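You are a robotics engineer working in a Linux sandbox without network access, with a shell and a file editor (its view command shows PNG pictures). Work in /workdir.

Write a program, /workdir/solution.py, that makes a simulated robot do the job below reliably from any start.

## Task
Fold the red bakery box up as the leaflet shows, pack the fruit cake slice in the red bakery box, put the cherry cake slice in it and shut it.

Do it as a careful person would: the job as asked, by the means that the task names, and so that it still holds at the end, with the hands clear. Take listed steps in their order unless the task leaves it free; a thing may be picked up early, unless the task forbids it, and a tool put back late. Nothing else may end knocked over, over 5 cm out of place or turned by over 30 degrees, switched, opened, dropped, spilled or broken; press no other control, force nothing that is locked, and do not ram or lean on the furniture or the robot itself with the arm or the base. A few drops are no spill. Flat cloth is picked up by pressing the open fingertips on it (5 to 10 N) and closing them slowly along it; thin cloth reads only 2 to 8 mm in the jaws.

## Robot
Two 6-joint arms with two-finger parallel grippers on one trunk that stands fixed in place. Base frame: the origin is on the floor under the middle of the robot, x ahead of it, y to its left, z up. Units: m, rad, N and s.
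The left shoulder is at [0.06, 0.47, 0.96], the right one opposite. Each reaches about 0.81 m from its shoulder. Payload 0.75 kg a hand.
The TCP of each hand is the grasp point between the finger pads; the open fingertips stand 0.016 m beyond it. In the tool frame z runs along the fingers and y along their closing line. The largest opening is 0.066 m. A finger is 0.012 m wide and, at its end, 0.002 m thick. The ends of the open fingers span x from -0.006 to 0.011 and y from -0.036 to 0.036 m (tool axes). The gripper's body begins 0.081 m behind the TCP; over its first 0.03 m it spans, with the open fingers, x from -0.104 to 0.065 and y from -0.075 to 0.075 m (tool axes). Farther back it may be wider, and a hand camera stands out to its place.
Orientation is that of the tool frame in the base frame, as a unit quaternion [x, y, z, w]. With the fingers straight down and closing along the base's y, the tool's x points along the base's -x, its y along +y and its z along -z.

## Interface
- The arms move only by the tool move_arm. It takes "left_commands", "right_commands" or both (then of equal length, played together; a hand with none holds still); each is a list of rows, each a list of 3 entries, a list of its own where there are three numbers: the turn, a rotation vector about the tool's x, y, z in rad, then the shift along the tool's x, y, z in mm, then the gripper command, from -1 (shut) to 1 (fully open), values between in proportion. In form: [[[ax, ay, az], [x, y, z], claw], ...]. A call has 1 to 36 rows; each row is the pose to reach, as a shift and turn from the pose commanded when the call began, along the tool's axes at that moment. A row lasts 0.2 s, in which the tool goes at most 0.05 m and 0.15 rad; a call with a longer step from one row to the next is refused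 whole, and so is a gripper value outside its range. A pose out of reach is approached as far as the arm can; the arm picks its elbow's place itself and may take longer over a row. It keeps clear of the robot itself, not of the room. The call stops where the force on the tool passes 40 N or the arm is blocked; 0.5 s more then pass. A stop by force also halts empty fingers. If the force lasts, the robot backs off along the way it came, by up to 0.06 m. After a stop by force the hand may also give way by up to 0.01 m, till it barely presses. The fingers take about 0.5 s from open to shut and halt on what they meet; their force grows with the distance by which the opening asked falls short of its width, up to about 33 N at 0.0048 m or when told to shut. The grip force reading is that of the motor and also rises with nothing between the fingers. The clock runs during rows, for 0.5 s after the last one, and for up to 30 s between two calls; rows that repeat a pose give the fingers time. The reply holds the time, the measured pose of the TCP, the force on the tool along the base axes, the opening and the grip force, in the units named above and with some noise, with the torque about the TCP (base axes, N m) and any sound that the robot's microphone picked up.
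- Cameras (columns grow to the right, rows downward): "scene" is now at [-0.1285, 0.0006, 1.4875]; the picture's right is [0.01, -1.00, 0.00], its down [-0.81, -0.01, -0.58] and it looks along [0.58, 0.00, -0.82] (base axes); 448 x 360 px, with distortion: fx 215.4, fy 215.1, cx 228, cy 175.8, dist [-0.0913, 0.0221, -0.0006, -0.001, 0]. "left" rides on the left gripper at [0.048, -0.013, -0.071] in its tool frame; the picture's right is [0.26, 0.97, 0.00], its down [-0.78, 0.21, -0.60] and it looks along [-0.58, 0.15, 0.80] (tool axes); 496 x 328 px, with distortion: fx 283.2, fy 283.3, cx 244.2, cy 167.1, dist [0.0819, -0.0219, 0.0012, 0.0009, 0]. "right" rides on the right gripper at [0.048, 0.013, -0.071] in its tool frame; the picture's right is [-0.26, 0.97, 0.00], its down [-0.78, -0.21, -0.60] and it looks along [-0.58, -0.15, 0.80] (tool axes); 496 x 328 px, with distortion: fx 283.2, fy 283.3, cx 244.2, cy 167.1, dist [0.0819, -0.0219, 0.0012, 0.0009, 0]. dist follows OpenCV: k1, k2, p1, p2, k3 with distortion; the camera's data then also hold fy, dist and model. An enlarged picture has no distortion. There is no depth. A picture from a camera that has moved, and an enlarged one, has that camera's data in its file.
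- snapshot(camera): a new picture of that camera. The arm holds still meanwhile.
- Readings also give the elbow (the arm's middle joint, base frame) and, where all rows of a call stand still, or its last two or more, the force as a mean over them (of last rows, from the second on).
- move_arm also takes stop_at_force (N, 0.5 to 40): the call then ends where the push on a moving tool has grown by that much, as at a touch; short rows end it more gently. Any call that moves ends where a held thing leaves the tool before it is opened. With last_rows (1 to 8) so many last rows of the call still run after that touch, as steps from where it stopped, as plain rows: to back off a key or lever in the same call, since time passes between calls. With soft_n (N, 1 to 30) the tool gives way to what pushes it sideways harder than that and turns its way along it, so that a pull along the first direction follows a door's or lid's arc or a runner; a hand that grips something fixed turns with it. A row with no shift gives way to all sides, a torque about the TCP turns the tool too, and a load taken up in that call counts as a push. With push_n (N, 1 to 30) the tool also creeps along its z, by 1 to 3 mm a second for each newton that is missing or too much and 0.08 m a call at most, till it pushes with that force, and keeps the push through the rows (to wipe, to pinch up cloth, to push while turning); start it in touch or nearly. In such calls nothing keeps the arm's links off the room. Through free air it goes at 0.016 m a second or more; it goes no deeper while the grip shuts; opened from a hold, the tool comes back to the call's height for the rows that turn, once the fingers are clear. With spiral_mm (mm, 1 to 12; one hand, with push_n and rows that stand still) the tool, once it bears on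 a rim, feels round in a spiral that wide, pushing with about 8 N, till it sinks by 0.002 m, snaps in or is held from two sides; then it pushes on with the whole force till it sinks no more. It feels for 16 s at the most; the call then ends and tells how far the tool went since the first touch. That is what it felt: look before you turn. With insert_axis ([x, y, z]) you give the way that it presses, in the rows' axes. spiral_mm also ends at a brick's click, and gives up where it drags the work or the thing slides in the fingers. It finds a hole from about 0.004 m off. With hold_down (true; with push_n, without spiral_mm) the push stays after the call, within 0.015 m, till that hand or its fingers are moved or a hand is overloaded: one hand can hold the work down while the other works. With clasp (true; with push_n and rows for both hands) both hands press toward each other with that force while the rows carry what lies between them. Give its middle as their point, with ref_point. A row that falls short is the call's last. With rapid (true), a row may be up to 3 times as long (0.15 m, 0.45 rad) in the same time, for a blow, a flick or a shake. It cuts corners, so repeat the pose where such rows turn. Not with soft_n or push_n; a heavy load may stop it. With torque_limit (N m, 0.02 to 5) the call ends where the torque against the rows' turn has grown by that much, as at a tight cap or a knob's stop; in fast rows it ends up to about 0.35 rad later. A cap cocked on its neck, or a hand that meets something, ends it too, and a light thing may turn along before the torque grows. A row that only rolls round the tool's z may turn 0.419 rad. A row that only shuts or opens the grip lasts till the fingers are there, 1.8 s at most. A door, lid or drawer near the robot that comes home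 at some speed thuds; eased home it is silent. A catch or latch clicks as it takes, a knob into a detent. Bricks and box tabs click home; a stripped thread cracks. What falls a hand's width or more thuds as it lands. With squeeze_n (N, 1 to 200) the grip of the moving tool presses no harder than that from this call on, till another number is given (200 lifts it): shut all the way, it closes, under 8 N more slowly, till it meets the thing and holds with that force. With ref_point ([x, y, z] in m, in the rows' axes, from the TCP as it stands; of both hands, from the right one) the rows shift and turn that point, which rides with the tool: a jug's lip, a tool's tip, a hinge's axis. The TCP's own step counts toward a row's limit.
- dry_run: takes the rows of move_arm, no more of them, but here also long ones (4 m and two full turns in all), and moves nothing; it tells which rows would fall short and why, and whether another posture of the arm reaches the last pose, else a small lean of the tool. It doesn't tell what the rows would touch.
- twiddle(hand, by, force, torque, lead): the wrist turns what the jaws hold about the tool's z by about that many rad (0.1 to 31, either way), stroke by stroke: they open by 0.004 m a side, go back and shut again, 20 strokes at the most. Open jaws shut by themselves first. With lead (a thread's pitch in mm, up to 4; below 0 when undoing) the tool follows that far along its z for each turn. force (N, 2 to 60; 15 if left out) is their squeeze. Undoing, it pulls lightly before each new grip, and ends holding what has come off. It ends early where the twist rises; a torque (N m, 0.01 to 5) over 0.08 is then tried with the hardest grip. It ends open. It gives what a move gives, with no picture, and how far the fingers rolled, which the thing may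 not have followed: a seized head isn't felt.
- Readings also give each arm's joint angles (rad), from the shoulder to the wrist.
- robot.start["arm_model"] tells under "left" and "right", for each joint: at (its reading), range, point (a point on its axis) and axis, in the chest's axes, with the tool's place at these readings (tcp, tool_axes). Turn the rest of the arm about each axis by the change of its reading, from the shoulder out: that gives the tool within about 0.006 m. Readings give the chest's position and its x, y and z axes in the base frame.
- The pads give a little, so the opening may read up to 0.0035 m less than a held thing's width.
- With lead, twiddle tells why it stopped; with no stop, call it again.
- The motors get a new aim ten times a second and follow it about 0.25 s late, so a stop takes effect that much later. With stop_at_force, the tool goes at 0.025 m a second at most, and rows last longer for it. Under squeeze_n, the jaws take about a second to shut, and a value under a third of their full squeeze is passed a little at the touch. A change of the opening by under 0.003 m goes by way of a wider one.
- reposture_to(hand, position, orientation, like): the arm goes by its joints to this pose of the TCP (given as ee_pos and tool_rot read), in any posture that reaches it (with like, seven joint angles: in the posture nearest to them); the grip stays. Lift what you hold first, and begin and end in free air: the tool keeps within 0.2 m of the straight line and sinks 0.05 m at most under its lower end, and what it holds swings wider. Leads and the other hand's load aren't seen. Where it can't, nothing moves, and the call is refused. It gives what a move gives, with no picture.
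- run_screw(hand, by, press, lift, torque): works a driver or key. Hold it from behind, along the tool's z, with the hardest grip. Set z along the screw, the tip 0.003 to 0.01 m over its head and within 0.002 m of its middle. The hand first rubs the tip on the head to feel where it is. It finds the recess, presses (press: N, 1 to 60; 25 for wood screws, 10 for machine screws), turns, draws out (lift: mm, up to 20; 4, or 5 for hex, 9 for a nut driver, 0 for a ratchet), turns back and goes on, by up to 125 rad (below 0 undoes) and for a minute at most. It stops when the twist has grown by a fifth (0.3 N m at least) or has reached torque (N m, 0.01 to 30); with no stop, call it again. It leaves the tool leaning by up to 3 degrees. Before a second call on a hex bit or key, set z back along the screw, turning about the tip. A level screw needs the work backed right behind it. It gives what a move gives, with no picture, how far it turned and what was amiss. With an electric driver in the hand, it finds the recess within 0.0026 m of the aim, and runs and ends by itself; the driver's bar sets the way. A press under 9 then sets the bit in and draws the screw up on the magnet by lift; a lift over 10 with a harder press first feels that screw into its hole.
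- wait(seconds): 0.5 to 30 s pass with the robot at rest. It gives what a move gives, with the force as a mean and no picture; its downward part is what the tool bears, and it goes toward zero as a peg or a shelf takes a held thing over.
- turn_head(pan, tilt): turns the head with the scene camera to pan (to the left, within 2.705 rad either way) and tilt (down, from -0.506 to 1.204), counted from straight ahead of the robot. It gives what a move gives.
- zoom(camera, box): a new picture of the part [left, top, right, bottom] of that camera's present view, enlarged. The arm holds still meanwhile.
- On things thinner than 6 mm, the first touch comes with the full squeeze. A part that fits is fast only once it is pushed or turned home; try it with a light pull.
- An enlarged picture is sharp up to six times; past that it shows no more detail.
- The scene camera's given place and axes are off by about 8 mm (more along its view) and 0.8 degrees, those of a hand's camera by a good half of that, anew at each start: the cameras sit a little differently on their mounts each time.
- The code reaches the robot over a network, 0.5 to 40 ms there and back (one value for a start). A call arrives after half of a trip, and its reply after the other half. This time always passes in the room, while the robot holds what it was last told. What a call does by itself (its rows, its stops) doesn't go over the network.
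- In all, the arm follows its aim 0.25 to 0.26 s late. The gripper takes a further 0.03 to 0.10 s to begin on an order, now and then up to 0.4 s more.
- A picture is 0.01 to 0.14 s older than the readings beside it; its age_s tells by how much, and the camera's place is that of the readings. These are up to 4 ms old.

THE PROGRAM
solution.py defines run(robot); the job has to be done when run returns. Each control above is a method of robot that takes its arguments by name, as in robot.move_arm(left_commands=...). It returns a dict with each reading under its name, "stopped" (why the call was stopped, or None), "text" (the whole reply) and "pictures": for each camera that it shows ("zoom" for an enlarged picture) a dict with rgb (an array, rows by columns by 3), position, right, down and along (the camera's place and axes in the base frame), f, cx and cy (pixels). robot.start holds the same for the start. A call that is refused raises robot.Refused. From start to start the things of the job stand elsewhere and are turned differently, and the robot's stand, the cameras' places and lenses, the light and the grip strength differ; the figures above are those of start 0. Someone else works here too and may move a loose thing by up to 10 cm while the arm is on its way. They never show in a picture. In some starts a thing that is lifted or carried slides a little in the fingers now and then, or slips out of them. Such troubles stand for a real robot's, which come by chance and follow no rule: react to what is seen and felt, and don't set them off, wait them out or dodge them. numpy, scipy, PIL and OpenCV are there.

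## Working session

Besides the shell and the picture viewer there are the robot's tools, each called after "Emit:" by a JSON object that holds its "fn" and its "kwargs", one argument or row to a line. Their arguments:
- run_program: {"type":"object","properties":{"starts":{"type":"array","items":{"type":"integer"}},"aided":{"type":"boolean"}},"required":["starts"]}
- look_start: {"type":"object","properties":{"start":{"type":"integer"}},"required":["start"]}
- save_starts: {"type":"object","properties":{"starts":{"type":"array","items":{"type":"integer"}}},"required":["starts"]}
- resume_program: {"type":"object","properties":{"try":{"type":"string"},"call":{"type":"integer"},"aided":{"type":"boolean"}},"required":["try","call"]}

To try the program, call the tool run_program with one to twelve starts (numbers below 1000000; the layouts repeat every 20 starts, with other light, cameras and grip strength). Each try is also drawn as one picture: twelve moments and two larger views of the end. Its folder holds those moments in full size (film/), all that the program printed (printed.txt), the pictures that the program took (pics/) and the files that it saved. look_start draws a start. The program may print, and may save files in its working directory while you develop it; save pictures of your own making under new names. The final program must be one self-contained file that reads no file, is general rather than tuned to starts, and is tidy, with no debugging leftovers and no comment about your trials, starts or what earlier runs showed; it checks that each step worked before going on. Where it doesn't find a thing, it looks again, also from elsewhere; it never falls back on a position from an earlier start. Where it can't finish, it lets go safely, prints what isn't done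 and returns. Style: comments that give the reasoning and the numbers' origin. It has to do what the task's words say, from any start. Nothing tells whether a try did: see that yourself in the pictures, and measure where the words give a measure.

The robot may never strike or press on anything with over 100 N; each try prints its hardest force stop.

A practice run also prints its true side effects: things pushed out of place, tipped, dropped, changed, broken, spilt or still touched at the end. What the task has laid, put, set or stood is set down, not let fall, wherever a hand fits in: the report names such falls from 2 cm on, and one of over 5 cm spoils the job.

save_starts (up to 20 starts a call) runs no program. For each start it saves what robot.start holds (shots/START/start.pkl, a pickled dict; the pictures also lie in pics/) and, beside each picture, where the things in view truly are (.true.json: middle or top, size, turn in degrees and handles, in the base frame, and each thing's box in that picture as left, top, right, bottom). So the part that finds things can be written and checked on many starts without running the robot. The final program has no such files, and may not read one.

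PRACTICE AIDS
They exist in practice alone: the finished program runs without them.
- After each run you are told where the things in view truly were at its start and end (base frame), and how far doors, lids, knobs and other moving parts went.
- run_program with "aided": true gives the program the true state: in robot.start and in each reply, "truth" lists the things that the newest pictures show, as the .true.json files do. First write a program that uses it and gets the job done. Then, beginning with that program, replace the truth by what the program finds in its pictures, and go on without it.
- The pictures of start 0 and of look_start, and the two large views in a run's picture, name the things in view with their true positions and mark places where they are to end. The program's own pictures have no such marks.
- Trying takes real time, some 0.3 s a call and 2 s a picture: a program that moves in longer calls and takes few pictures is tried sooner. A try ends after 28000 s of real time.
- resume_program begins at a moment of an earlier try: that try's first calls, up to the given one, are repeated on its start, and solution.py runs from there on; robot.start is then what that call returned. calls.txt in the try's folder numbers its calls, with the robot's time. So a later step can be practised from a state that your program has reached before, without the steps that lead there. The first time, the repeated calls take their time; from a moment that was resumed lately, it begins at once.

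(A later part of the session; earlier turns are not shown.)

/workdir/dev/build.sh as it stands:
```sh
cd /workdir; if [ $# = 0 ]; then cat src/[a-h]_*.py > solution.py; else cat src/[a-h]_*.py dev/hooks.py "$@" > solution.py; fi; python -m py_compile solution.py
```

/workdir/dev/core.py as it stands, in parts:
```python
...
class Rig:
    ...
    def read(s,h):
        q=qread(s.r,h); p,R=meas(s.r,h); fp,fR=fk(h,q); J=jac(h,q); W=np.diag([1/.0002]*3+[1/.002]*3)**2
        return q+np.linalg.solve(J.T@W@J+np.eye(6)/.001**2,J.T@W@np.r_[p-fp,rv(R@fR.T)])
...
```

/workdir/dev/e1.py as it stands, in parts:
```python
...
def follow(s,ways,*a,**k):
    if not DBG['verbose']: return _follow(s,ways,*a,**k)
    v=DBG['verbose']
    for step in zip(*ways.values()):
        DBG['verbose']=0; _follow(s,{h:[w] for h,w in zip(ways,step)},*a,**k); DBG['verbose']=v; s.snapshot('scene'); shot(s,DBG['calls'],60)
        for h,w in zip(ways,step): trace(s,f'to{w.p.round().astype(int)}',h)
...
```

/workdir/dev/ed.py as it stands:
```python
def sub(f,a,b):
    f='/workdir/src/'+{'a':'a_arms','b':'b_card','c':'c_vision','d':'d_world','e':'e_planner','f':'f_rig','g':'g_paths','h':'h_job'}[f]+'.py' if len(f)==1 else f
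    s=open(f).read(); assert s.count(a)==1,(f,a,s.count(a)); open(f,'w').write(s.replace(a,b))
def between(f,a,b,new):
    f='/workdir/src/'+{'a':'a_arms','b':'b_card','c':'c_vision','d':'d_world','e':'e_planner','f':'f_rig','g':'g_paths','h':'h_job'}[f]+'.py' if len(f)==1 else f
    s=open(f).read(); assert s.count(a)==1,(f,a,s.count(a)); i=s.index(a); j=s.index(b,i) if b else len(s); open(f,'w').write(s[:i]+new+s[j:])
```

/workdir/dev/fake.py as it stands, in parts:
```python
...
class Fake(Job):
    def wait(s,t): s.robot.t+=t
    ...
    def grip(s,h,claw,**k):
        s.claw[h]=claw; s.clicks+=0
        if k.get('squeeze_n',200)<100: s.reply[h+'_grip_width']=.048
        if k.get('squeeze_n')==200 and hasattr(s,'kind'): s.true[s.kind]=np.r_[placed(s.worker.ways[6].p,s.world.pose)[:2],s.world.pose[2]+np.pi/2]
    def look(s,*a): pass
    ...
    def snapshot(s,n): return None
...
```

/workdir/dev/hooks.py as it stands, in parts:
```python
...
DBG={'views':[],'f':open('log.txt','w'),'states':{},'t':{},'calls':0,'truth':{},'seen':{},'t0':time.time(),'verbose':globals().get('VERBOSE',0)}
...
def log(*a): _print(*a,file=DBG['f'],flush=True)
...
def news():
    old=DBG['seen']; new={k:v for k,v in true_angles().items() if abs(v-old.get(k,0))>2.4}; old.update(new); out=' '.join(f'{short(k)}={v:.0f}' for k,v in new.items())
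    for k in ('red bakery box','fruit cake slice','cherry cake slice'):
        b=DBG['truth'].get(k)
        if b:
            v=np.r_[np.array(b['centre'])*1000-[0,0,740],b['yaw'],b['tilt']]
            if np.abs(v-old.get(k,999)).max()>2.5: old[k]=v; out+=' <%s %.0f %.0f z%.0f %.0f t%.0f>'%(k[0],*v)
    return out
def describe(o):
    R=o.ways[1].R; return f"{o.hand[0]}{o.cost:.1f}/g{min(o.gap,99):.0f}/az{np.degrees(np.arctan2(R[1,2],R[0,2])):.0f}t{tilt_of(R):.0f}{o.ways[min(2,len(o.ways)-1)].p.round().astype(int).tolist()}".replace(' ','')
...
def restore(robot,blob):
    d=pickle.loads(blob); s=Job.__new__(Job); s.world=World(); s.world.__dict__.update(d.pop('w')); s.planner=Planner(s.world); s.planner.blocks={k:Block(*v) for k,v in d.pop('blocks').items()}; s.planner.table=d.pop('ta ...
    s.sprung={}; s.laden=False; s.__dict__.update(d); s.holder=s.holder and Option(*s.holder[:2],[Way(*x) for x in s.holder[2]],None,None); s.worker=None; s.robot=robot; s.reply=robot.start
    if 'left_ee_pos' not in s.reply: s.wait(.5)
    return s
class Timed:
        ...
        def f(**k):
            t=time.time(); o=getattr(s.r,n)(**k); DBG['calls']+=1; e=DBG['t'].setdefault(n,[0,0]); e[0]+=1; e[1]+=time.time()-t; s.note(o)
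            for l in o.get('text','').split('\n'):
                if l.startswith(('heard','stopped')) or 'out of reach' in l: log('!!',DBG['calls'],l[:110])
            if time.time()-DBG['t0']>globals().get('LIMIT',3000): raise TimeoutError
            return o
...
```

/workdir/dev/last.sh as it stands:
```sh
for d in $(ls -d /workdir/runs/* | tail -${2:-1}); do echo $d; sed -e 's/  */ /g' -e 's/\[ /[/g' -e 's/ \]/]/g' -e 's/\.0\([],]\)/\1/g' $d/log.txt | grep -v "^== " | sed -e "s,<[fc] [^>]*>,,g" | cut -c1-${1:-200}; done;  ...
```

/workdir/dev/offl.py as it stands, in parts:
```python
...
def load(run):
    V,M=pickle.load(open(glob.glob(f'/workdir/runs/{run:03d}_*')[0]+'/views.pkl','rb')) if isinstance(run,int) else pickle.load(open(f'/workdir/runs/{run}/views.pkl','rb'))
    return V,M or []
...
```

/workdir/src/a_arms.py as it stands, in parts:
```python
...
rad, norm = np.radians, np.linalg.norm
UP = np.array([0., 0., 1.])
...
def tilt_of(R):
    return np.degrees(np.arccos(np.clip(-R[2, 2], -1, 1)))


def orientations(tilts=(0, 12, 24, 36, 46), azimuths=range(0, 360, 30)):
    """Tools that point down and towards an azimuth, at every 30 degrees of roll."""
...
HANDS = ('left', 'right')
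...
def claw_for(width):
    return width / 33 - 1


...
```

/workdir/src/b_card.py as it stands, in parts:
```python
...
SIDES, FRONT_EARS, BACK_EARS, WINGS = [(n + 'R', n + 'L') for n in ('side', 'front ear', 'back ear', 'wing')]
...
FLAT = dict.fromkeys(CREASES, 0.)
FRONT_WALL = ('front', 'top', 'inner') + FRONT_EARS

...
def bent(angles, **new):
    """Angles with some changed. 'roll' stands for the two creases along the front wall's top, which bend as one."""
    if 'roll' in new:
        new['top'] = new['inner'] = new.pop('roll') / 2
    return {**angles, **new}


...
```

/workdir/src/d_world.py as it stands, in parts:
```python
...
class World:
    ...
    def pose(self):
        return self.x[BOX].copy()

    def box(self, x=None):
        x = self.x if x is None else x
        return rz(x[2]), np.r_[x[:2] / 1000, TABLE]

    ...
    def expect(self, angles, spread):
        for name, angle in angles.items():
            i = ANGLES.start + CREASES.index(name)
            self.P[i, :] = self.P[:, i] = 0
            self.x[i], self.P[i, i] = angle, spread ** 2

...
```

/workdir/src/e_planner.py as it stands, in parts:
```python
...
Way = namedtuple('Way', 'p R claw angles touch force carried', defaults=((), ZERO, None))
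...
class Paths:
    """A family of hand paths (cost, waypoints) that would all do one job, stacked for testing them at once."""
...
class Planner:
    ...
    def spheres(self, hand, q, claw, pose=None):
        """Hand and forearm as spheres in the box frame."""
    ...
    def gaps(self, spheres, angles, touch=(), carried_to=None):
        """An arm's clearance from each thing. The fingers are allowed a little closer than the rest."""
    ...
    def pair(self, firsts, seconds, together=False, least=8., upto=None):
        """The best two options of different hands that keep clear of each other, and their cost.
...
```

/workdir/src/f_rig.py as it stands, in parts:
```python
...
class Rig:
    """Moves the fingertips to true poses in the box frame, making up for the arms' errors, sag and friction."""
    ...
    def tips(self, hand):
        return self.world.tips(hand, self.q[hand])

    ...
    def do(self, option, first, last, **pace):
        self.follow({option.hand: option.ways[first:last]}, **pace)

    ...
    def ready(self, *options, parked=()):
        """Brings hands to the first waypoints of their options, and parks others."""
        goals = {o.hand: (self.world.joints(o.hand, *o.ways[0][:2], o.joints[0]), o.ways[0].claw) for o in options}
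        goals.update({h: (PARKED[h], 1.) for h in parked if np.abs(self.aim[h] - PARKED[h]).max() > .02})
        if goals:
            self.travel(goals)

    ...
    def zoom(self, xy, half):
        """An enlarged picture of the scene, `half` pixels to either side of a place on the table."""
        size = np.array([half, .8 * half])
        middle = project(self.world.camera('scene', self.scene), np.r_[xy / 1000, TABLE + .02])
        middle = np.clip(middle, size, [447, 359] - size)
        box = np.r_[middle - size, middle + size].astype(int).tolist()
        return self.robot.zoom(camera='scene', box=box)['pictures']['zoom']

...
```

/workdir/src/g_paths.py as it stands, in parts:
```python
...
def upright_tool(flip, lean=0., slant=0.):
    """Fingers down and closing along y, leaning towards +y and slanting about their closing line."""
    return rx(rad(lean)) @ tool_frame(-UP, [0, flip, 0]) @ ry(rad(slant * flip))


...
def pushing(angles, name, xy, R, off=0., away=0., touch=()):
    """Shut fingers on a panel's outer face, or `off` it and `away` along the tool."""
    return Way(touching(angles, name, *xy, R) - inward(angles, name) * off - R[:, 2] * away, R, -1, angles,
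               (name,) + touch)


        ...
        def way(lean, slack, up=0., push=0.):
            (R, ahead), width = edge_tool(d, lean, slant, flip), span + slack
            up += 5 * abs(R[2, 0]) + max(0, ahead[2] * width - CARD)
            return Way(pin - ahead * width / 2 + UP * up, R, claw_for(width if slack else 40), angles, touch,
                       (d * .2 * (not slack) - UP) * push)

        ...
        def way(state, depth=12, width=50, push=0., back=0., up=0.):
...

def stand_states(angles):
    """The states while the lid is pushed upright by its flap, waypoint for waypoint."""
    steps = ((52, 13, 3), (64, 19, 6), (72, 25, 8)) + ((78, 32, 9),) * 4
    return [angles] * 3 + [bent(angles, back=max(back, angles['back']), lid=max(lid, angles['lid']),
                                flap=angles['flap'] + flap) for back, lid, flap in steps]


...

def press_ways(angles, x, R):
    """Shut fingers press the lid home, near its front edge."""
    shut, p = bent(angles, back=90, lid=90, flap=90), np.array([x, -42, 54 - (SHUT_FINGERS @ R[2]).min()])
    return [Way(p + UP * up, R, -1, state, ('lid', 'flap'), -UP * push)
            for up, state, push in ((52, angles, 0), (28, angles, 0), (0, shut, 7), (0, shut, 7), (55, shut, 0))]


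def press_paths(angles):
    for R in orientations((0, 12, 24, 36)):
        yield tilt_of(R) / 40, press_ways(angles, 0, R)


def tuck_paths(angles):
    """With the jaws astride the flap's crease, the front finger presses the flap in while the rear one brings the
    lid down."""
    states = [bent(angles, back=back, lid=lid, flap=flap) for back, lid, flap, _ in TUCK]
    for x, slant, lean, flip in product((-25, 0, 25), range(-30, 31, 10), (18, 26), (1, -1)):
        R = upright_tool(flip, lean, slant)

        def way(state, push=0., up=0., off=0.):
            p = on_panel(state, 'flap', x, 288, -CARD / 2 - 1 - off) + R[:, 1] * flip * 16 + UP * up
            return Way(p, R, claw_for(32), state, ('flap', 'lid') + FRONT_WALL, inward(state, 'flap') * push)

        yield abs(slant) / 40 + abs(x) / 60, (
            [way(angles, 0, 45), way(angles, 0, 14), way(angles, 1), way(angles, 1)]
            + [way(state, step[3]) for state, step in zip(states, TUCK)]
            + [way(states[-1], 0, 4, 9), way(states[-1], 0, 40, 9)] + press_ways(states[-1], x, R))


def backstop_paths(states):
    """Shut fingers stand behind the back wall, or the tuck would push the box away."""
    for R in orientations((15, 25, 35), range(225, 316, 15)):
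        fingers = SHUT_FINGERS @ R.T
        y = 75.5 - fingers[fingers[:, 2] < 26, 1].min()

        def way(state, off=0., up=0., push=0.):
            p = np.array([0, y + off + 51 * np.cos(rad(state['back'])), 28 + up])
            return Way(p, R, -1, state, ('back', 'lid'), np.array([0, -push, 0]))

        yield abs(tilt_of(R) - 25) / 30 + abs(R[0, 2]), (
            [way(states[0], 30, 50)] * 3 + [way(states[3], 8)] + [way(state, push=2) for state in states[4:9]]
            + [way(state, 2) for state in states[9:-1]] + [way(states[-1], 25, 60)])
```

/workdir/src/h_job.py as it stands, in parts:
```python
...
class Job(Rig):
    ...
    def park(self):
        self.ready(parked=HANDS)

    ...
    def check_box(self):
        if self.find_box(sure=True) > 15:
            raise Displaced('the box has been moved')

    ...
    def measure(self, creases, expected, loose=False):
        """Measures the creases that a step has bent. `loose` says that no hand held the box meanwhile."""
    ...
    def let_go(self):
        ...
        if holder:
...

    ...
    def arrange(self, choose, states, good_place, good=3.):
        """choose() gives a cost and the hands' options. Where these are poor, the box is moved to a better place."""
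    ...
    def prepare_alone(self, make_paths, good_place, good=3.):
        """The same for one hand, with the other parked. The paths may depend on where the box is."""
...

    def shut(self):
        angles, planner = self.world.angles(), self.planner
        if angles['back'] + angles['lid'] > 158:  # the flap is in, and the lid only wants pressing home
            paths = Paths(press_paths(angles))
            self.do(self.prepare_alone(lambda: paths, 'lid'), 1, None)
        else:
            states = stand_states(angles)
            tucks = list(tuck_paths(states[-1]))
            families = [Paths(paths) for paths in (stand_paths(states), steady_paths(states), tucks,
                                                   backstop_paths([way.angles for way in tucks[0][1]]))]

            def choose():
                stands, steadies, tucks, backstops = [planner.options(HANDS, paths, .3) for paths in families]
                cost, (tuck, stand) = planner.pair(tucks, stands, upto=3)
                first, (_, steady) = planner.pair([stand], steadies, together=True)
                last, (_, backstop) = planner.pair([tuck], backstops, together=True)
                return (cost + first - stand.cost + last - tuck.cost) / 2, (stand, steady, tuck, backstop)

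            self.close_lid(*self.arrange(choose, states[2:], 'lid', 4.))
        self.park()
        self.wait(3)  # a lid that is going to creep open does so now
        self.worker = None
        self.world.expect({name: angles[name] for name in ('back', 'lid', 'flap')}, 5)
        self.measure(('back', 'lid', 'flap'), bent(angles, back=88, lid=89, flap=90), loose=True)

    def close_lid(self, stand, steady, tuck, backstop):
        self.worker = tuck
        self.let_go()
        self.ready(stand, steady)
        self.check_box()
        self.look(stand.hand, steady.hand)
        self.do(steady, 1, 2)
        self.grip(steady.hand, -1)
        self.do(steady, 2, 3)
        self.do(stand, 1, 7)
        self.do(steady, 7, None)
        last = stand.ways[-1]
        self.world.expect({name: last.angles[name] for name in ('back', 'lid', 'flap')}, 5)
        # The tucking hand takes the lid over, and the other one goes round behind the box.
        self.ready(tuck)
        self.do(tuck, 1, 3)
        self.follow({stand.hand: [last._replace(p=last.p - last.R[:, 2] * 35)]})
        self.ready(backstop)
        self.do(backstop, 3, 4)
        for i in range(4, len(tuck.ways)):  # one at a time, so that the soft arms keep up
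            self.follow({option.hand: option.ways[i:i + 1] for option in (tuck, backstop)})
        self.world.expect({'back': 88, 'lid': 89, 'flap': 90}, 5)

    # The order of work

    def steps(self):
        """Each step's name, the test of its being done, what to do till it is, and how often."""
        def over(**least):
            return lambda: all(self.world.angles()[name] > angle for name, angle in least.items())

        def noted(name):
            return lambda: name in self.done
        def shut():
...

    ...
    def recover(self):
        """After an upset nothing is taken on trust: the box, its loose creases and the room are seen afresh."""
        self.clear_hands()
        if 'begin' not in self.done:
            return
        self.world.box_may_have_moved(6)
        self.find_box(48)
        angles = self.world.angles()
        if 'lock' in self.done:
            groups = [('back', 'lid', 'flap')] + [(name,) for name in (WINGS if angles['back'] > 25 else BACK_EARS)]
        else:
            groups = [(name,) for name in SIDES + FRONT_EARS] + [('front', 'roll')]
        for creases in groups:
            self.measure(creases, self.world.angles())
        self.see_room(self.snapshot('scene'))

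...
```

```bash
cd /workdir; cp -r src /tmp/src_093; cat > /tmp/e.py <<'EOF'
exec(open('/workdir/dev/ed.py').read())
between('g','def stand_states(angles):','def press_ways(angles, x, R):','''def at_least(angles, **least):
    return bent(angles, **{name: max(angle, angles[name]) for name, angle in least.items()})


def swing_states(angles):
    """The states, waypoint for waypoint, as the lid is swung all but shut and back. It then stands by itself."""
    on = [at_least(angles, back=back, lid=lid)
          for back, lid in ((44, 24), (62, 32), (76, 42), (82, 56), (84, 70), (86, 80))]
    return [angles] * 3 + on[:3] + on[2:3] * 4 + on[3:] + on[4::-1] + on[:1]


def swing_paths(states):
    """Shut fingers go in under the lid like a shovel, far enough from its edge not to slip off whichever crease
    gives more."""
    for R, x in product(orientations((30, 40, 48), range(225, 316, 15)), (-30, 0, 30)):
        clear = [(14, 55), (12, 0)] + [()] * (len(states) - 3) + [(8, 45)]
        yield abs(tilt_of(R) - 40) / 30 + abs(R[0, 2]) + abs(x) / 100, [
            pushing(state, 'lid', (x, 238), R, *off, touch=('flap',)) for state, off in zip(states, clear)]


def steady_paths(states):
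    """The jaws hold the front wall till the push on the lid points down, and lean out from under the flap."""
    steps = ([(0, 36, -70.6, 88, 0), (0, 36, -70.6, 33, 0)] + [(0, 0, -70.6, 33, 8)] * 4
             + [(8, 40, -68, 35, 0), (32, 44, -70, 55, 0), (36, 44, -108, 90, 0)] + [(36, 44, -150, 95, 0)] * 10)
    for x, slant, flip, keep in product((0, -12, 12), range(-30, 31, 10), (1, -1), (0, 1)):
        yield abs(slant) / 40 + abs(x) / 60, [
            Way(np.array([x, y, z]), upright_tool(flip, lean, slant * (keep or not lean)), claw_for(width), state,
                FRONT_WALL, -UP * push) for (lean, width, y, z, push), state in zip(steps, states)]


# Back, lid and flap, and the push on the flap. Its tip has to be inside the front wall when the lid is at 72.
TUCK = ((60, 48, 58, 1), (76, 52, 66, 1), (85, 56, 84, 3), (88, 61, 102, 4), (88, 67, 110, 4), (88, 72, 108, 3),
        (88, 78, 104, 2))


''')
sub('g',"states = [bent(angles, back=back, lid=lid, flap=flap) for back, lid, flap, _ in TUCK]","states = [at_least(angles, back=back, lid=lid, flap=flap) for back, lid, flap, _ in TUCK]")
sub('g',"[way(angles, 0, 45), way(angles, 0, 14), way(angles, 1), way(angles, 1)]","[way(angles, 0, 45), way(angles, 0, 14), way(angles, 1)]")
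sub('g',"y = 75.5 - fingers[fingers[:, 2] < 26, 1].min()","y = 75.5 - fingers[fingers[:, 2] < 16, 1].min()")
sub('g',"rad(state['back'])), 28 + up])","rad(state['back'])), 37 + up])")
sub('g',"""[way(states[0], 30, 50)] * 3 + [way(states[3], 8)] + [way(state, push=2) for state in states[4:9]]
            + [way(state, 2) for state in states[9:-1]] + [way(states[-1], 25, 60)])""","""[way(states[0], 40, 50)] + [way(state, 12) for state in states[1:4]]
            + [way(state, push=2) for state in states[4:9]] + [way(state, 1) for state in states[9:-1]]
            + [way(states[-1], 25, 60)])""")
between('h','    def shut(self):','    # The order of work','''    def shut(self):
        angles = self.world.angles()
        slope, expected = angles['back'] + angles['lid'], bent(angles, back=88, lid=89, flap=90)
        if slope < 62:
            self.swing_lid(angles)
            expected = bent(angles, back=42, lid=40)
        elif slope < 158:
            self.tuck_lid(angles)
        else:  # the flap is in, and the lid only wants pressing home
            paths = Paths(press_paths(angles))
            self.do(self.prepare_alone(lambda: paths, 'lid'), 1, None)
        self.world.expect({name: expected[name] for name in LID}, 5)
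        self.park()
        self.wait(2)  # a lid that is going to creep open does so now
        self.worker = None
        self.world.expect({name: angles[name] for name in LID}, 5)
        self.measure(LID, expected, loose=True)

    def prepare_both(self, first, second):
        """Chooses and readies two hands that pass their waypoints together."""
        planner, families = self.planner, (Paths(first), Paths(second))

        def choose():
            return planner.pair(*[planner.options(HANDS, paths, .3) for paths in families], together=True)

        options = self.arrange(choose, [way.angles for way in first[0][1][::4]], 'pack', 4.)
        self.worker = options[0]
        self.let_go()
        self.ready(*options)
        self.check_box()
        self.look(*HANDS)
        return options

    def swing_lid(self, angles):
        states = swing_states(angles)
        swing, steady = self.prepare_both(list(swing_paths(states)), steady_paths(states))
        self.do(steady, 1, 2)
        self.grip(steady.hand, -1)
        self.do(steady, 2, 3)
        self.do(swing, 1, 6)
        self.do(steady, 6, 10)
        self.do(swing, 10, None)

    def tuck_lid(self, angles):
        tucks = list(tuck_paths(angles))
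        options = self.prepare_both(tucks, backstop_paths([way.angles for way in tucks[0][1]]))
        for i in range(1, len(options[0].ways)):  # one at a time, so that the soft arms keep up
            self.follow({option.hand: option.ways[i:i + 1] for option in options})

''')
sub('h',"groups = [('back', 'lid', 'flap')] + [(name,)","groups = [LID] + [(name,)")
sub('b',"FRONT_WALL = ('front', 'top', 'inner') + FRONT_EARS","FRONT_WALL, LID = ('front', 'top', 'inner') + FRONT_EARS, ('back', 'lid', 'flap')")
EOF
python /tmp/e.py; grep -n "'back', 'lid', 'flap'" src/*.py; cat dev/hooks.py | head -120
```

```text
src/b_card.py:45:FRONT_WALL, LID = ('front', 'top', 'inner') + FRONT_EARS, ('back', 'lid', 'flap')
src/h_job.py:471:        self.measure(('back', 'lid', 'flap'), bent(angles, back=44, lid=17))
src/h_job.py:502:        self.measure(('back', 'lid', 'flap'), option.ways[-1].angles)


# DEV HOOKS
import time, pickle, traceback
np.set_printoptions(precision=1,suppress=True,linewidth=200)
DBG={'views':[],'f':open('log.txt','w'),'states':{},'t':{},'calls':0,'truth':{},'seen':{},'t0':time.time(),'verbose':globals().get('VERBOSE',0)}
TRUE={'sideR':'right side','sideL':'left side','front earR':'right front ear','front earL':'left front ear','back earR':'right back ear','back earL':'left back ear','front':'front wall','top':'wall top','inner':'inner wall','back':'back wall','lid':'lid','wingR':'right lid wing','wingL':'left lid wing','flap':'lid flap'}
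_print=print
def log(*a): _print(*a,file=DBG['f'],flush=True)
def print(*a): _print(*[str(x)[:90] for x in a]); log('>>',*a)
def short(n): return n.replace('front ear','fe').replace('back ear','be')
def true_angles(): return {n:DBG['truth']['red bakery box '+v]['now'] for n,v in TRUE.items() if 'red bakery box '+v in DBG['truth']}
def news():
    old=DBG['seen']; new={k:v for k,v in true_angles().items() if abs(v-old.get(k,0))>2.4}; old.update(new); out=' '.join(f'{short(k)}={v:.0f}' for k,v in new.items())
    for k in ('red bakery box','fruit cake slice','cherry cake slice'):
        b=DBG['truth'].get(k)
        if b:
            v=np.r_[np.array(b['centre'])*1000-[0,0,740],b['yaw'],b['tilt']]
            if np.abs(v-old.get(k,999)).max()>2.5: old[k]=v; out+=' <%s %.0f %.0f z%.0f %.0f t%.0f>'%(k[0],*v)
    return out
def describe(o):
    R=o.ways[1].R; return f"{o.hand[0]}{o.cost:.1f}/g{min(o.gap,99):.0f}/az{np.degrees(np.arctan2(R[1,2],R[0,2])):.0f}t{tilt_of(R):.0f}{o.ways[min(2,len(o.ways)-1)].p.round().astype(int).tolist()}".replace(' ','')
def snap(s):
    d={k:v for k,v in s.__dict__.items() if k not in('robot','reply','world','planner','holder','worker')}
    d.update(w=s.world.__dict__,blocks={k:tuple(v) for k,v in s.planner.blocks.items()},table=s.planner.table,holder=s.holder and (s.holder.cost,s.holder.hand,[tuple(x) for x in s.holder.ways]),step=DBG.get('step',0),dbg=(DBG['calls'],DBG['truth']))
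    DBG['states'][DBG['calls']]=pickle.dumps(d)
def restore(robot,blob):
    d=pickle.loads(blob); s=Job.__new__(Job); s.world=World(); s.world.__dict__.update(d.pop('w')); s.planner=Planner(s.world); s.planner.blocks={k:Block(*v) for k,v in d.pop('blocks').items()}; s.planner.table=d.pop('table'); DBG['step']=d.pop('step'); DBG['calls'],DBG['truth']=d.pop('dbg')
    s.sprung={}; s.laden=False; s.__dict__.update(d); s.holder=s.holder and Option(*s.holder[:2],[Way(*x) for x in s.holder[2]],None,None); s.worker=None; s.robot=robot; s.reply=robot.start
    if 'left_ee_pos' not in s.reply: s.wait(.5)
    return s
class Timed:
    def __init__(s,r): s.r=r; s.start=r.start; s.Refused=r.Refused; s.note(r.start)
    def note(s,o): DBG['truth'].update({t['name']:t for t in o.get('truth') or []})
    def __getattr__(s,n):
        def f(**k):
            t=time.time(); o=getattr(s.r,n)(**k); DBG['calls']+=1; e=DBG['t'].setdefault(n,[0,0]); e[0]+=1; e[1]+=time.time()-t; s.note(o)
            for l in o.get('text','').split('\n'):
                if l.startswith(('heard','stopped')) or 'out of reach' in l: log('!!',DBG['calls'],l[:110])
            if time.time()-DBG['t0']>globals().get('LIMIT',3000): raise TimeoutError
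            return o
        return f
def wrap(cls,name):
    old=getattr(cls,name)
    def deco(f): setattr(cls,name,lambda s,*a,**k:f(s,lambda:old(s,*a,**k),*a,**k))
    return deco
def trace(s,tag,h): log(f"#{DBG['calls']}",tag,news(),f"{h[0]}{s.tips(h)[0].round().astype(int)} F{np.round(s.reply[h+'_ft_force']).astype(int)} w{s.width(h):.1f}")
@wrap(Rig,'follow')
def _(s,call,ways,*a,**k):
    call()
    if DBG['verbose']:
        for h,w in ways.items(): trace(s,f'to{w[-1].p.round().astype(int)}',h)
@wrap(Rig,'grip')
def _(s,call,h,*a,**k):
    call()
    if DBG['verbose']: trace(s,'grip',h)
@wrap(Job,'arrange')
def _(s,call,*a):
    snap(s); t=time.time(); c=DBG['calls']; o=call(); log(f"#{c} plan",*map(describe,o if isinstance(o,tuple) else [o]),f'{time.time()-t:.0f}s'); return o
@wrap(Job,'move_box')
def _(s,call,o):
    goal=s.world.pose; goal=np.r_[placed(o.ways[-1].carried,goal)[:2],goal[2]+o.ways[-1].carried[2]]; call(); log(f"#{DBG['calls']} moved",describe(o),(goal*[1,1,57.3]).round(),(s.world.pose*[1,1,57.3]).round(),news())
@wrap(Job,'measure')
def _(s,call,creases,expected,**k):
    x,P=s.world.x.copy(),s.world.P.copy(); n=len(DBG['views']); b=s.world.angles(); call(); a,t=s.world.angles(),true_angles(); DBG.setdefault('measures',[]).append((DBG['calls'],creases,expected,b,None,n,len(DBG['views']),t))
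    log(f"#{DBG['calls']} t{s.reply['time_s']:.0f} measured",*[f"{short(c)} {a[c]:.0f}({t.get(c,np.nan):.0f})" for c in CREASES if c in creases or abs(a[c]-t.get(c,a[c]))>6 or 'roll' in creases and c in('top','inner')],(s.world.pose*[1,1,57.3]).round(),news())
@wrap(Job,'find_slice')
def _(s,call,kind,near):
    o=call(); log(f"#{DBG['calls']}",kind,(o[0]*[1,1,57.3]).round(),o[1],news()); return o
_fit_slice=fit_slice
def fit_slice(c,pose,z):
    o=_fit_slice(c,pose,z); DBG['views'].append((DBG['calls'],'slice',c,(pose,z),None,None,dict(DBG['truth']),None))
    if DBG['verbose']>1: log('slice fit',relative(pose,o[0])*[1,1,57.3],round(float(o[1]),2))
    return o
def draw(c,ang,sc=1.5):
    im=cv2.resize(c['rgb'],None,fx=sc,fy=sc,interpolation=cv2.INTER_CUBIC); P=edge_points(ang,c['position'])[0]; v=~hidden(ang,c['position'],P)&((P-c['position'])@c['along']>20)
    for u in (project(c,P[v])+.5)*sc-.5:
        if np.abs(u).max()<5000: cv2.circle(im,(int(round(u[0])),int(round(u[1]))),1,(0,255,0),-1)
    return im
@wrap(World,'fit')
def _(w,call,name,c,q,*a):
    DBG['views'].append((DBG['calls'],name,{**c,'rgb':cv2.imencode('.jpg',c['rgb'],[1,96])[1]},q,w.x.copy(),w.P.astype(np.float32),dict(DBG['truth']),dict(w.mount))); call()
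    cv2.imwrite(f"v{DBG['calls']:03d}_{len(DBG['views'])%10}{name}.jpg",draw(w.camera_in_box(name,c,q),w.angles())[...,::-1])
def shot(s,tag,k=45): cv2.imwrite(f's_{tag}.jpg',s.zoom(s.world.pose[:2],k)['rgb'][...,::-1])
def steps(s,last=None,verbose=()):
    for i,(name,fin,act,tries) in enumerate(s.steps()):
        def action(): snap(s); act()
        step=(fin,action,min(tries,globals().get("TRIES",3)))
        if i<DBG.get('step',0): continue
        DBG['step']=i; old=DBG['verbose']; DBG['verbose']=old or any(v in name for v in verbose); s.work(name,*step); DBG['verbose']=old; log(f"== {name} #{DBG['calls']} t{s.reply['time_s']:.0f} real {time.time()-DBG['t0']:.0f}")
        if last and last in name: break
def run(robot):
    import base64
    robot=Timed(robot); s=DBG['job']=restore(robot,base64.b64decode(RESUME)) if 'RESUME' in globals() else Job(robot)
    try: test(s)
    except Stuck as e: log('STUCK',e)
    except Exception: log(traceback.format_exc()[-500:])
    finally:
        snap(s); pickle.dump((DBG['views'],DBG.get('measures')),open('views.pkl','wb')); pickle.dump(DBG['states'],open('states.pkl','wb')); log('END',round(time.time()-DBG['t0']),s.reply['time_s'],{k:(v[0],round(v[1])) for k,v in DBG['t'].items()},news())
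```

```bash
cd /workdir; sed -i "s/self.measure(('back', 'lid', 'flap'), /self.measure(LID, /" src/h_job.py; cat > dev/e1.py <<'EOF'
LIMIT=1500
TRIES=2
_follow=Rig.follow
def follow(s,ways,*a,**k):
    if not DBG['verbose']: return _follow(s,ways,*a,**k)
    v=DBG['verbose']
    for step in zip(*ways.values()):
        DBG['verbose']=0; _follow(s,{h:[w] for h,w in zip(ways,step)},*a,**k); DBG['verbose']=v; s.snapshot('scene')
        cv2.imwrite(f"s_{DBG['calls']}.jpg",s.zoom(s.world.pose[:2]+[30,50],70)['rgb'][...,::-1])
        log(f"#{DBG['calls']-1}",news(),*[f"{h[0]}{w.p.round().astype(int)}>{(s.tips(h)[0]-w.p).round().astype(int)}" for h,w in zip(ways,step)])
Rig.follow=follow
def test(s): steps(s,verbose=('shutting',))
EOF
sh dev/build.sh dev/resume.py dev/e1.py
```

```text
(no output)
```

Emit:
{"fn": "resume_program", "kwargs": {
  "try": "runs/092_start0",
  "call": 423,
  "aided": true
}}

```text
start 0: the program ran to its end; ended at 610 s after 77 calls; force stops 0; side effects: none; picture: runs/094_start0/film.png
truly, at the start (base frame, m): red bakery box middle [0.351, 0.151, 0.741], turned 32.0 degrees; fruit cake slice middle [0.536, -0.107, 0.76], turned -56.0 degrees; red bakery box inside top [0.35, 0.153, 0.743], turned 32.0 degrees; cherry cake slice middle [0.613, -0.061, 0.76], turned -63.0 degrees; red bakery box back wall middle [0.298, 0.236, 0.741], turned to -0.0 degrees (shut 90.0, open 0.0); red bakery box left side middle [0.264, 0.097, 0.741], turned to -0.0 degrees (shut 90.0, open 0.0); red bakery box left back ear middle [0.212, 0.182, 0.741], turned to 0.0 degrees (shut 90.0, open 0.0); red bakery box front wall middle [0.404, 0.067, 0.741], turned to -0.0 degrees (shut 90.0, open 0.0); red bakery box right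 side middle [0.438, 0.205, 0.741], turned to -0.0 degrees (shut 90.0, open 0.0); red bakery box right back ear middle [0.385, 0.29, 0.741], turned to 0.0 degrees (shut 90.0, open 0.0); red bakery box left front ear middle [0.317, 0.013, 0.741], turned to -0.0 degrees (shut 90.0, open 0.0); red bakery box wall top middle [0.419, 0.042, 0.741], turned to -0.0 degrees (shut 90.0, open 0.0); red bakery box lid middle [0.248, 0.316, 0.741], turned to 0.0 degrees (shut 90.0, open 0.0); red bakery box right front ear middle [0.49, 0.12, 0.741], turned to -0.0 degrees (shut 90.0, open 0.0); red bakery box inner wall middle [0.434, 0.018, 0.741], turned to 0.0 degrees (shut 90.0, open 0.0); red bakery box right lid wing middle [0.324, 0.367, 0.741], turned to 0.0 degrees (shut 90.0, open 0.0)
truly, at the end (base frame, m): red bakery box middle [0.358, 0.03, 0.741], turned -2.0 degrees; fruit cake slice middle [0.391, 0.035, 0.753], turned -91.0 degrees; red bakery box inside top [0.358, 0.032, 0.743], turned -2.0 degrees; cherry cake slice middle [0.328, 0.034, 0.753], turned -92.0 degrees; red bakery box lid flap middle [0.361, 0.144, 0.929], turned to 54.8 degrees (shut 90.0, open 0.0); red bakery box lid middle [0.362, 0.149, 0.847], turned to 35.3 degrees (shut 90.0, open 0.0); red bakery box right lid wing middle [0.43, 0.129, 0.853], turned to 99.7 degrees (shut 90.0, open 0.0); red bakery box left lid wing middle [0.292, 0.133, 0.853], turned to 98.7 degrees (shut 90.0, open 0.0); red bakery box leaflet middle [0.633, 0.433, 0.873], turned -33.0 degrees; red bakery box back wall middle [0.361, 0.122, 0.76], turned to 46.3 degrees (shut 90.0, open 0.0); red bakery box right back ear middle [0.409, 0.101, 0.768], turned to 85.5 degrees (shut 90.0, open 0.0)
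truly, parts that move: red bakery box back wall turns from 90 (shut) to 0 (open) degrees: -0 at the start, -0 to 90.5 on the way, 46.3 at the end; red bakery box left side turns from 90 (shut) to 0 (open) degrees: -0 at the start, -0 to 88.6 on the way, 88.6 at the end; red bakery box left back ear turns from 90 (shut) to 0 (open) degrees: 0 at the start, 0 to 90 on the way, 85.5 at the end; red bakery box front wall turns from 90 (shut) to 0 (open) degrees: -0 at the start, -0 to 89.7 on the way, 89.6 at the end; red bakery box right side turns from 90 (shut) to 0 (open) degrees: -0 at the start, -0 to 88.6 on the way, 88.6 at the end; red bakery box right back ear turns from 90 (shut) to 0 (open) degrees: 0 at the start, 0 to 90 on the way, 85.5 at the end; red bakery box left front ear turns from 90 (shut) to 0 (open) degrees: -0 at the start, -0 to -0 on the way, -0 at the end; red bakery box wall top turns from 90 (shut) to 0 (open) degrees: -0 at the start, -0 to 77 on the way, 76.8 at the end
shutting the box: there is no place for the box at which the hands reach it
```

```bash
cd /workdir; sh dev/last.sh 170
```

```text
/workdir/runs/094_start0
#423 plan l0.6/g15/az-90t40[0,224,72] r0.7/g14/az0t0[0,-71,33] 0s
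#429 sideR=88 sideL=88 feR=90 feL=90 beR=82 beL=80 front=90 top=77 inner=102 back=22 lid=15 wingR=100 wingL=99 flap=55 <r 358 32 z1 -2 t0>   r[0 -71 33]>[0 -1 1]
#431 grip r[0 -72 33] F[8 12 9] w8.7
#433 r[0 -71 33]>[0 -1 0]
#436 l[0 231 62]>[1 2 0]
#439 l[0 224 72]>[2 1 0]
#442 beR=85 beL=85 back=42 lid=26 l[0 158 140]>[1 1 -1]
#445 beR=88 beL=88 back=66 l[0 93 159]>[1 1 -2]
#448 back=83 lid=32 l[0 35 152]>[0 2 -1]
#451 r[0 -68 35]>[-1 0 2]
#454 r[0 -70 55]>[0 -1 0]
#457 r[0 -108 90]>[-1 0 0]
#460 r[0 -150 95]>[0 0 0]
#463 beR=90 beL=90 back=90 lid=44   l[0 -2 129]>[0 1 0]
#466 lid=61 l[0 -21 104]>[0 1 1]
#469 lid=75 l[0 -31 82]>[1 1 0]
#472 lid=62 l[0 -21 104]>[0 0 1]
#475 back=82 lid=54 l[0 -2 129]>[-1 0 0]
#478 back=70 lid=48 l[0 35 152]>[0 0 -1]
#481 beR=86 beL=86 back=54 lid=40 l[0 93 159]>[0 1 0]
#484 back=46 lid=35 l[0 158 140]>[-1 0 1]
#487 l[0 194 171]>[-1 1 1]
#492 t602 measured back 44(46) lid 38(35) flap 56(55) [359. 36. -1.] 
>> shutting the box: there is no place for the box at which the hands reach it
#495 t602 measured back 45(46) lid 37(35) flap 57(55) [359. 36. -1.] 
#497 t602 measured wingR 98(100) [359. 36. -1.] 
#499 t602 measured wingL 96(99) [359. 36. -1.] 
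STUCK there is no place for the box at which the hands reach it
END 73 602.5 {'move_arm': (23, 36), 'zoom': (30, 16), 'snapshot': (23, 12), 'wait': (1, 1)} 
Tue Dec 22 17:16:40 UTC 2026
```

```bash
cd /workdir; cat dev/offl.py | head -40; cat > dev/pl.py <<'EOF'
# offline: job=state(run, call)
import sys,pickle,os
os.makedirs('/tmp/o',exist_ok=True)
src=''.join(open(f'/workdir/src/{f}').read() for f in sorted(os.listdir('/workdir/src')) if f.endswith('.py'))
cwd=os.getcwd(); os.chdir('/tmp/o'); exec(src+open('/workdir/dev/hooks.py').read()); os.chdir(cwd)
print=_print
def state(run,call=None):
    S=pickle.load(open(f'/workdir/runs/{run}/states.pkl','rb'))
    class R: start={'left_ee_pos':0}
    return restore(R(),S[call or max(S)])
def why(s,o):
    g={}
    for i,(way,q) in enumerate(zip(o.ways,o.joints)):
        for k,v in s.planner.gaps(s.planner.spheres(o.hand,q,way.claw,(way.p,way.R)),way.angles,way.touch,way.carried).items():
            if v<g.get(k,(8,))[0]: g[k]=(round(float(v)),i)
    return g
EOF
cat > /tmp/t.py <<'EOF'
exec(open('/workdir/dev/pl.py').read())
s=state('094_start0'); a=s.world.angles()
T=list(tuck_paths(a)); B=list(backstop_paths([w.angles for w in T[0][1]]))
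print(len(T[0][1]),len(B[0][1]))
for P in (T,B):
    O=s.planner.options(HANDS,P,.3); print(len(O))
    for o in O[:5]: print(describe(o),why(s,o))
EOF
python /tmp/t.py
```

```text
import os,glob,pickle,time,sys
os.chdir('/tmp')
exec(''.join(open(f).read() for f in sorted(glob.glob('/workdir/src/[a-h]_*.py'))))
exec(open('/workdir/dev/hooks.py').read().split('def snap(s)')[0])
print=_print
def load(run):
    V,M=pickle.load(open(glob.glob(f'/workdir/runs/{run:03d}_*')[0]+'/views.pkl','rb')) if isinstance(run,int) else pickle.load(open(f'/workdir/runs/{run}/views.pkl','rb'))
    return V,M or []
def pic(v):
    c=v[2]
    if c['rgb'].ndim<3: c={**c,'rgb':cv2.imdecode(c['rgb'],1)}
    return v[1],c,v[3]
def world_at(v):
    w=World(); w.x,w.P,w.mount=v[4].copy(),v[5].astype(float),v[7]; w.P=(w.P+w.P.T)/2+1e-9*np.diag(SPREAD**2); return w
def tang(v,base):
    DBG['truth']=v[6]; return {**base,**true_angles()}
def draw(c,ang,sc=1.5):
    im=cv2.resize(c['rgb'],None,fx=sc,fy=sc,interpolation=cv2.INTER_CUBIC); P=edge_points(ang,c['position'])[0]; v=~hidden(ang,c['position'],P)&((P-c['position'])@c['along']>20)
    for u in (project(c,P[v])+.5)*sc-.5:
        if np.abs(u).max()<5000: cv2.circle(im,(int(round(u[0])),int(round(u[1]))),1,(0,255,0),-1)
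    return im
def grid(ims,cols,name='m'):
    h,w=max(i.shape[0] for i in ims),max(i.shape[1] for i in ims); rows=-(-len(ims)//cols); o=np.zeros((rows*h,cols*w,3),np.uint8)
    for k,i in enumerate(ims): o[k//cols*h:k//cols*h+i.shape[0],k%cols*w:k%cols*w+i.shape[1]]=i if i.ndim==3 else i[...,None]
    cv2.imwrite(f'/workdir/pics/{name}.png',o[...,::-1])
17 17
11
l1.4/g99/az28t35[0,128,197] {}
l1.6/g99/az28t35[-25,128,197] {'trunk': (-9, 15)}
l1.6/g99/az28t35[-25,128,197] {}
l1.6/g99/az28t35[0,128,197] {}
l2.0/g99/az40t27[-25,128,197] {'trunk': (7, 14)}
188
l0.4/g99/az-105t25[0,128,37] {'flap': (-7, 1), 'lid': (-15, 1), 'wingR': (-11, 1)}
l0.4/g99/az-105t25[0,129,37] {'lid': (-15, 2), 'wingR': (-13, 2), 'flap': (-18, 2)}
l0.4/g99/az-90t25[0,128,37] {'flap': (-9, 2), 'lid': (-16, 1), 'wingR': (-15, 1)}
l0.5/g99/az-105t25[0,125,37] {'lid': (-11, 2), 'flap': (2, 0)}
l0.5/g99/az-120t25[0,129,37] {'lid': (-17, 2), 'flap': (1, 0), 'wingR': (-3, 2)}
```

```bash
cd /workdir; cat > /tmp/e.py <<'EOF'
exec(open('/workdir/dev/ed.py').read())
between('g','def swing_states(angles):','def press_ways(angles, x, R):','''def swing_states(angles):
    """The states, waypoint for waypoint, as the lid is swung over the box. The back wall gives first."""
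    on = [at_least(angles, back=back, lid=lid) for back, lid in ((44, 24), (66, 27), (83, 33), (89, 45))]
    return [angles] * 3 + on[:3] + on[2:3] * 4 + on[3:]


def swing_paths(states):
    """Shut fingers go in under the lid like a shovel, far enough from its edge not to slip off whichever crease
    gives more."""
    for R, x in product(orientations((30, 40, 48), range(225, 316, 15)), (-40, 0, 40)):
        yield abs(tilt_of(R) - 40) / 30 + abs(R[0, 2]) + abs(x) / 100, [
            pushing(state, 'lid', (x, 238), R, *clear, touch=('flap',))
            for state, clear in zip(states, [(14, 55), (12, 0)] + [()] * 9)]


def steady_paths(states):
    """The jaws hold the front wall till the push on the lid points down, and lean out from under the flap."""
    steps = ([(0, 36, -70.6, 88, 0), (0, 36, -70.6, 33, 0)] + [(0, 0, -70.6, 33, 8)] * 4
             + [(8, 40, -68, 35, 0), (32, 44, -70, 55, 0), (36, 44, -108, 90, 0)] + [(30, 36, -135, 130, 0)] * 2)
    for x, slant, flip, keep in product((0, -12, 12), range(-30, 31, 10), (1, -1), (0, 1)):
        yield abs(slant) / 40 + abs(x) / 60, [
            Way(np.array([x, y, z]), upright_tool(flip, lean, slant * (keep or not lean)), claw_for(width), state,
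                FRONT_WALL, -UP * push) for (lean, width, y, z, push), state in zip(steps, states)]


# Lid and flap, and the push on the flap. Its tip has to be inside the front wall when the lid is at 72.
TUCK = ((47, 62, 1), (51, 76, 2), (56, 93, 3), (62, 106, 4), (67, 110, 4), (72, 108, 3), (78, 104, 2))


''')
sub('g',"states = [at_least(angles, back=back, lid=lid, flap=flap) for back, lid, flap, _ in TUCK]","states = [at_least(angles, lid=lid, flap=flap) for lid, flap, _ in TUCK]")
sub('g',"[way(angles, 0, 45), way(angles, 0, 14), way(angles, 1)]\n            + [way(state, step[3]) for state, step in zip(states, TUCK)]","[way(angles, 0, 45), way(angles, 0, 14)] + [way(state, step[2]) for state, step in zip(states, TUCK)]")
sub('g',"""[way(states[0], 40, 50)] + [way(state, 12) for state in states[1:4]]
            + [way(state, push=2) for state in states[4:9]] + [way(state, 1) for state in states[9:-1]]
            + [way(states[-1], 25, 60)])""","""[way(states[0], 25, 50)] * 2 + [way(states[2], 10)] + [way(state, push=2) for state in states[3:9]]
            + [way(state, 1) for state in states[9:-1]] + [way(states[-1], 25, 60)])""")
between('h','    def shut(self):','    # The order of work','''    def shut(self):
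        angles, planner = self.world.angles(), self.planner
        if angles['back'] + angles['lid'] > 158:  # the flap is in, and the lid only wants pressing home
            paths = Paths(press_paths(angles))
            self.do(self.prepare_alone(lambda: paths, 'pack'), 1, None)
        else:
            states = swing_states(angles)
            tucks = list(tuck_paths(states[-1]))
            families = [Paths(paths) for paths in (swing_paths(states), steady_paths(states), tucks,
                                                   backstop_paths([way.angles for way in tucks[0][1]]))]

            def choose():
                swings, steadies, tucks, backstops = [planner.options(HANDS, paths, .3) for paths in families]
                cost, (tuck, swing) = planner.pair(tucks, swings, upto=3)
                first, (_, steady) = planner.pair([swing], steadies, together=True)
                last, (_, backstop) = planner.pair([tuck], backstops, together=True)
                return (cost + first - swing.cost + last - tuck.cost) / 2, (swing, steady, tuck, backstop)

            self.close_lid(*self.arrange(choose, states[2:], 'pack', 4.))
        self.park()
        self.wait(3)  # a lid that is going to creep open does so now
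        self.worker = None
        self.world.expect({name: angles[name] for name in LID}, 5)
        self.measure(LID, bent(angles, back=88, lid=89, flap=90), loose=True)

    def close_lid(self, swing, steady, tuck, backstop):
        self.worker = tuck
        self.let_go()
        self.ready(swing, steady)
        self.check_box()
        self.look(*HANDS)
        self.do(steady, 1, 2)
        self.grip(steady.hand, -1)
        self.do(steady, 2, 3)
        self.do(swing, 1, 6)
        self.do(steady, 6, 10)
        self.do(swing, 10, None)
        last = swing.ways[-1]
        self.world.expect({name: last.angles[name] for name in LID}, 5)
        # The tucking hand takes the lid over, and the other one goes down behind the box.
        self.ready(tuck)
        self.do(tuck, 1, 3)
        self.follow({swing.hand: [last._replace(p=last.p - last.R[:, 2] * 35)] + backstop.ways[1:3]})
        for i in range(3, len(tuck.ways)):  # one at a time, so that the soft arms keep up
            self.follow({option.hand: option.ways[i:i + 1] for option in (tuck, backstop)})
        self.world.expect({'back': 88, 'lid': 89, 'flap': 90}, 5)

''')
sub('h',"""        self.follow({swing.hand: [last._replace(p=last.p - last.R[:, 2] * 35)] + backstop.ways[1:3]})
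""","""        self.follow({swing.hand: [last._replace(p=last.p - last.R[:, 2] * 35)]})
        self.ready(backstop)
        self.do(backstop, 2, 3)
""")
EOF
python /tmp/e.py; sh dev/build.sh dev/resume.py dev/e1.py
```

```text
(no output)
```

Emit:
{"fn": "resume_program", "kwargs": {
  "try": "runs/092_start0",
  "call": 423,
  "aided": true
}}

```text
start 0: the program ran to its end; ended at 615 s after 98 calls; force stops 0; side effects: none; picture: runs/095_start0/film.png
truly, at the start (base frame, m): red bakery box middle [0.351, 0.151, 0.741], turned 32.0 degrees; fruit cake slice middle [0.536, -0.107, 0.76], turned -56.0 degrees; red bakery box inside top [0.35, 0.153, 0.743], turned 32.0 degrees; cherry cake slice middle [0.613, -0.061, 0.76], turned -63.0 degrees; red bakery box back wall middle [0.298, 0.236, 0.741], turned to -0.0 degrees (shut 90.0, open 0.0); red bakery box left side middle [0.264, 0.097, 0.741], turned to -0.0 degrees (shut 90.0, open 0.0); red bakery box left back ear middle [0.212, 0.182, 0.741], turned to 0.0 degrees (shut 90.0, open 0.0); red bakery box front wall middle [0.404, 0.067, 0.741], turned to -0.0 degrees (shut 90.0, open 0.0); red bakery box right side middle [0.438, 0.205, 0.741], turned to -0.0 degrees (shut 90.0, open 0.0); red bakery box right back ear middle [0.385, 0.29, 0.741], turned to 0.0 degrees (shut 90.0, open 0.0); red bakery box left front ear middle [0.317, 0.013, 0.741], turned to -0.0 degrees (shut 90.0, open 0.0); red bakery box wall top middle [0.419, 0.042, 0.741], turned to -0.0 degrees (shut 90.0, open 0.0); red bakery box lid middle [0.248, 0.316, 0.741], turned to 0.0 degrees (shut 90.0, open 0.0); red bakery box right front ear middle [0.49, 0.12, 0.741], turned to -0.0 degrees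 (shut 90.0, open 0.0); red bakery box inner wall middle [0.434, 0.018, 0.741], turned to 0.0 degrees (shut 90.0, open 0.0); red bakery box right lid wing middle [0.324, 0.367, 0.741], turned to 0.0 degrees (shut 90.0, open 0.0)
truly, at the end (base frame, m): red bakery box leaflet middle [0.633, 0.433, 0.873], turned -33.0 degrees; red bakery box back wall middle [0.361, 0.102, 0.767], turned to 87.7 degrees (shut 90.0, open 0.0)
truly, parts that move: red bakery box back wall turns from 90 (shut) to 0 (open) degrees: -0 at the start, -0 to 90.5 on the way, 87.7 at the end; red bakery box left side turns from 90 (shut) to 0 (open) degrees: -0 at the start, -0 to 89.7 on the way, 89.7 at the end; red bakery box left back ear turns from 90 (shut) to 0 (open) degrees: 0 at the start, 0 to 90 on the way, 89.5 at the end; red bakery box front wall turns from 90 (shut) to 0 (open) degrees: -0 at the start, -0 to 89.7 on the way, 89.6 at the end; red bakery box right side turns from 90 (shut) to 0 (open) degrees: -0 at the start, -0 to 89.7 on the way, 89.7 at the end; red bakery box right back ear turns from 90 (shut) to 0 (open) degrees: 0 at the start, 0 to 90.3 on the way, 89.5 at the end; red bakery box left front ear turns from 90 (shut) to 0 (open) degrees: -0 at the start, -0 to -0 on the way, -0 at the end; red bakery box wall top turns from 90 (shut) to 0 (open) degrees: -0 at the start, -0 to 77 on the way, 76.8 at the end
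```

```bash
cd /workdir; sh dev/last.sh 170
```

```text
/workdir/runs/095_start0
#423 plan l0.8/g24/az-90t48[0,221,75] r0.6/g15/az0t0[0,-71,33] r0.2/g16/az90t26[0,-34,150] l0.5/g13/az-90t25[0,91,37] 0s
#429 sideR=88 sideL=88 feR=90 feL=90 beR=82 beL=80 front=90 top=77 inner=102 back=22 lid=15 wingR=100 wingL=99 flap=55 <r 358 32 z1 -2 t0>   r[0 -71 33]>[0 -1 0]
#431 grip r[0 -72 32] F[-4 -6 5] w8.7
#433 r[0 -71 33]>[0 -1 -1]
#436 l[0 228 66]>[1 2 0]
#439 l[0 221 75]>[2 1 0]
#442 beR=85 beL=84 back=41 lid=27 l[0 156 140]>[1 1 -2]
#445 beR=88 beL=88 back=66 l[0 92 161]>[1 2 -2]
#448 back=84 lid=32 l[0 33 155]>[0 3 -2]
#451 r[0 -68 35]>[-2 0 2]
#454 r[0 -70 55]>[0 -1 0]
#457 r[0 -108 90]>[-1 0 0]
#460 r[0 -135 130]>[-1 1 1]
#463 beR=90 beL=90 back=90 lid=43 l[0 -2 135]>[1 2 -1]
#467 r[0 -31 171]>[0 0 -1]
#470 flap=67 r[0 -34 150]>[-1 1 0]
#473 l[0 24 158]>[1 1 0]
#477 l[0 91 37]>[0 2 0]
#480 back=87 lid=54 flap=74 r[0 -38 136]>[-1 0 -1] l[0 81 37]>[-2 -1 1]
#483 lid=58 flap=93 r[0 -39 119]>[-2 0 0] l[0 81 37]>[-2 -2 1]
#486 lid=61 flap=113 r[0 -39 103]>[-1 3 2] l[0 81 37]>[-2 -3 1]
#489 lid=66 flap=120 r[0 -41 91]>[-2 4 2] l[0 81 37]>[-1 -3 1]
#492 lid=73 flap=111 r[0 -44 80]>[-2 2 0] l[0 81 37]>[-1 -3 1]
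#495 back=90 lid=81 flap=114 r[0 -47 66]>[-2 2 -1] l[0 81 37]>[-1 -3 1]
#498 flap=95 <r 359 27 z1 -2 t0>   r[0 -56 70]>[0 1 2] l[0 82 37]>[-1 0 -1]
#501 back=86 r[0 -56 106]>[1 1 1] l[0 82 37]>[-1 1 -2]
#504 r[0 -42 107]>[1 -1 1] l[0 82 37]>[-1 1 -2]
#507 r[0 -42 83]>[-1 -1 0] l[0 82 37]>[-2 1 -2]
#510 lid=94 flap=86 r[0 -42 55]>[-1 -3 -4] l[0 81 37]>[-2 2 -2]
#513 r[0 -42 55]>[-1 -3 -6] l[0 81 37]>[-2 2 -2]
#516 r[0 -42 110]>[0 0 1] l[0 105 97]>[-1 0 0]
#521 t615 measured beR 83(90) back 91(88) lid 88(95) flap 73(85) [360. 35. -1.] 
END 76 615.1 {'move_arm': (34, 43), 'zoom': (32, 13), 'snapshot': (31, 15), 'wait': (1, 2)} 
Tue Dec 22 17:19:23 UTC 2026
```

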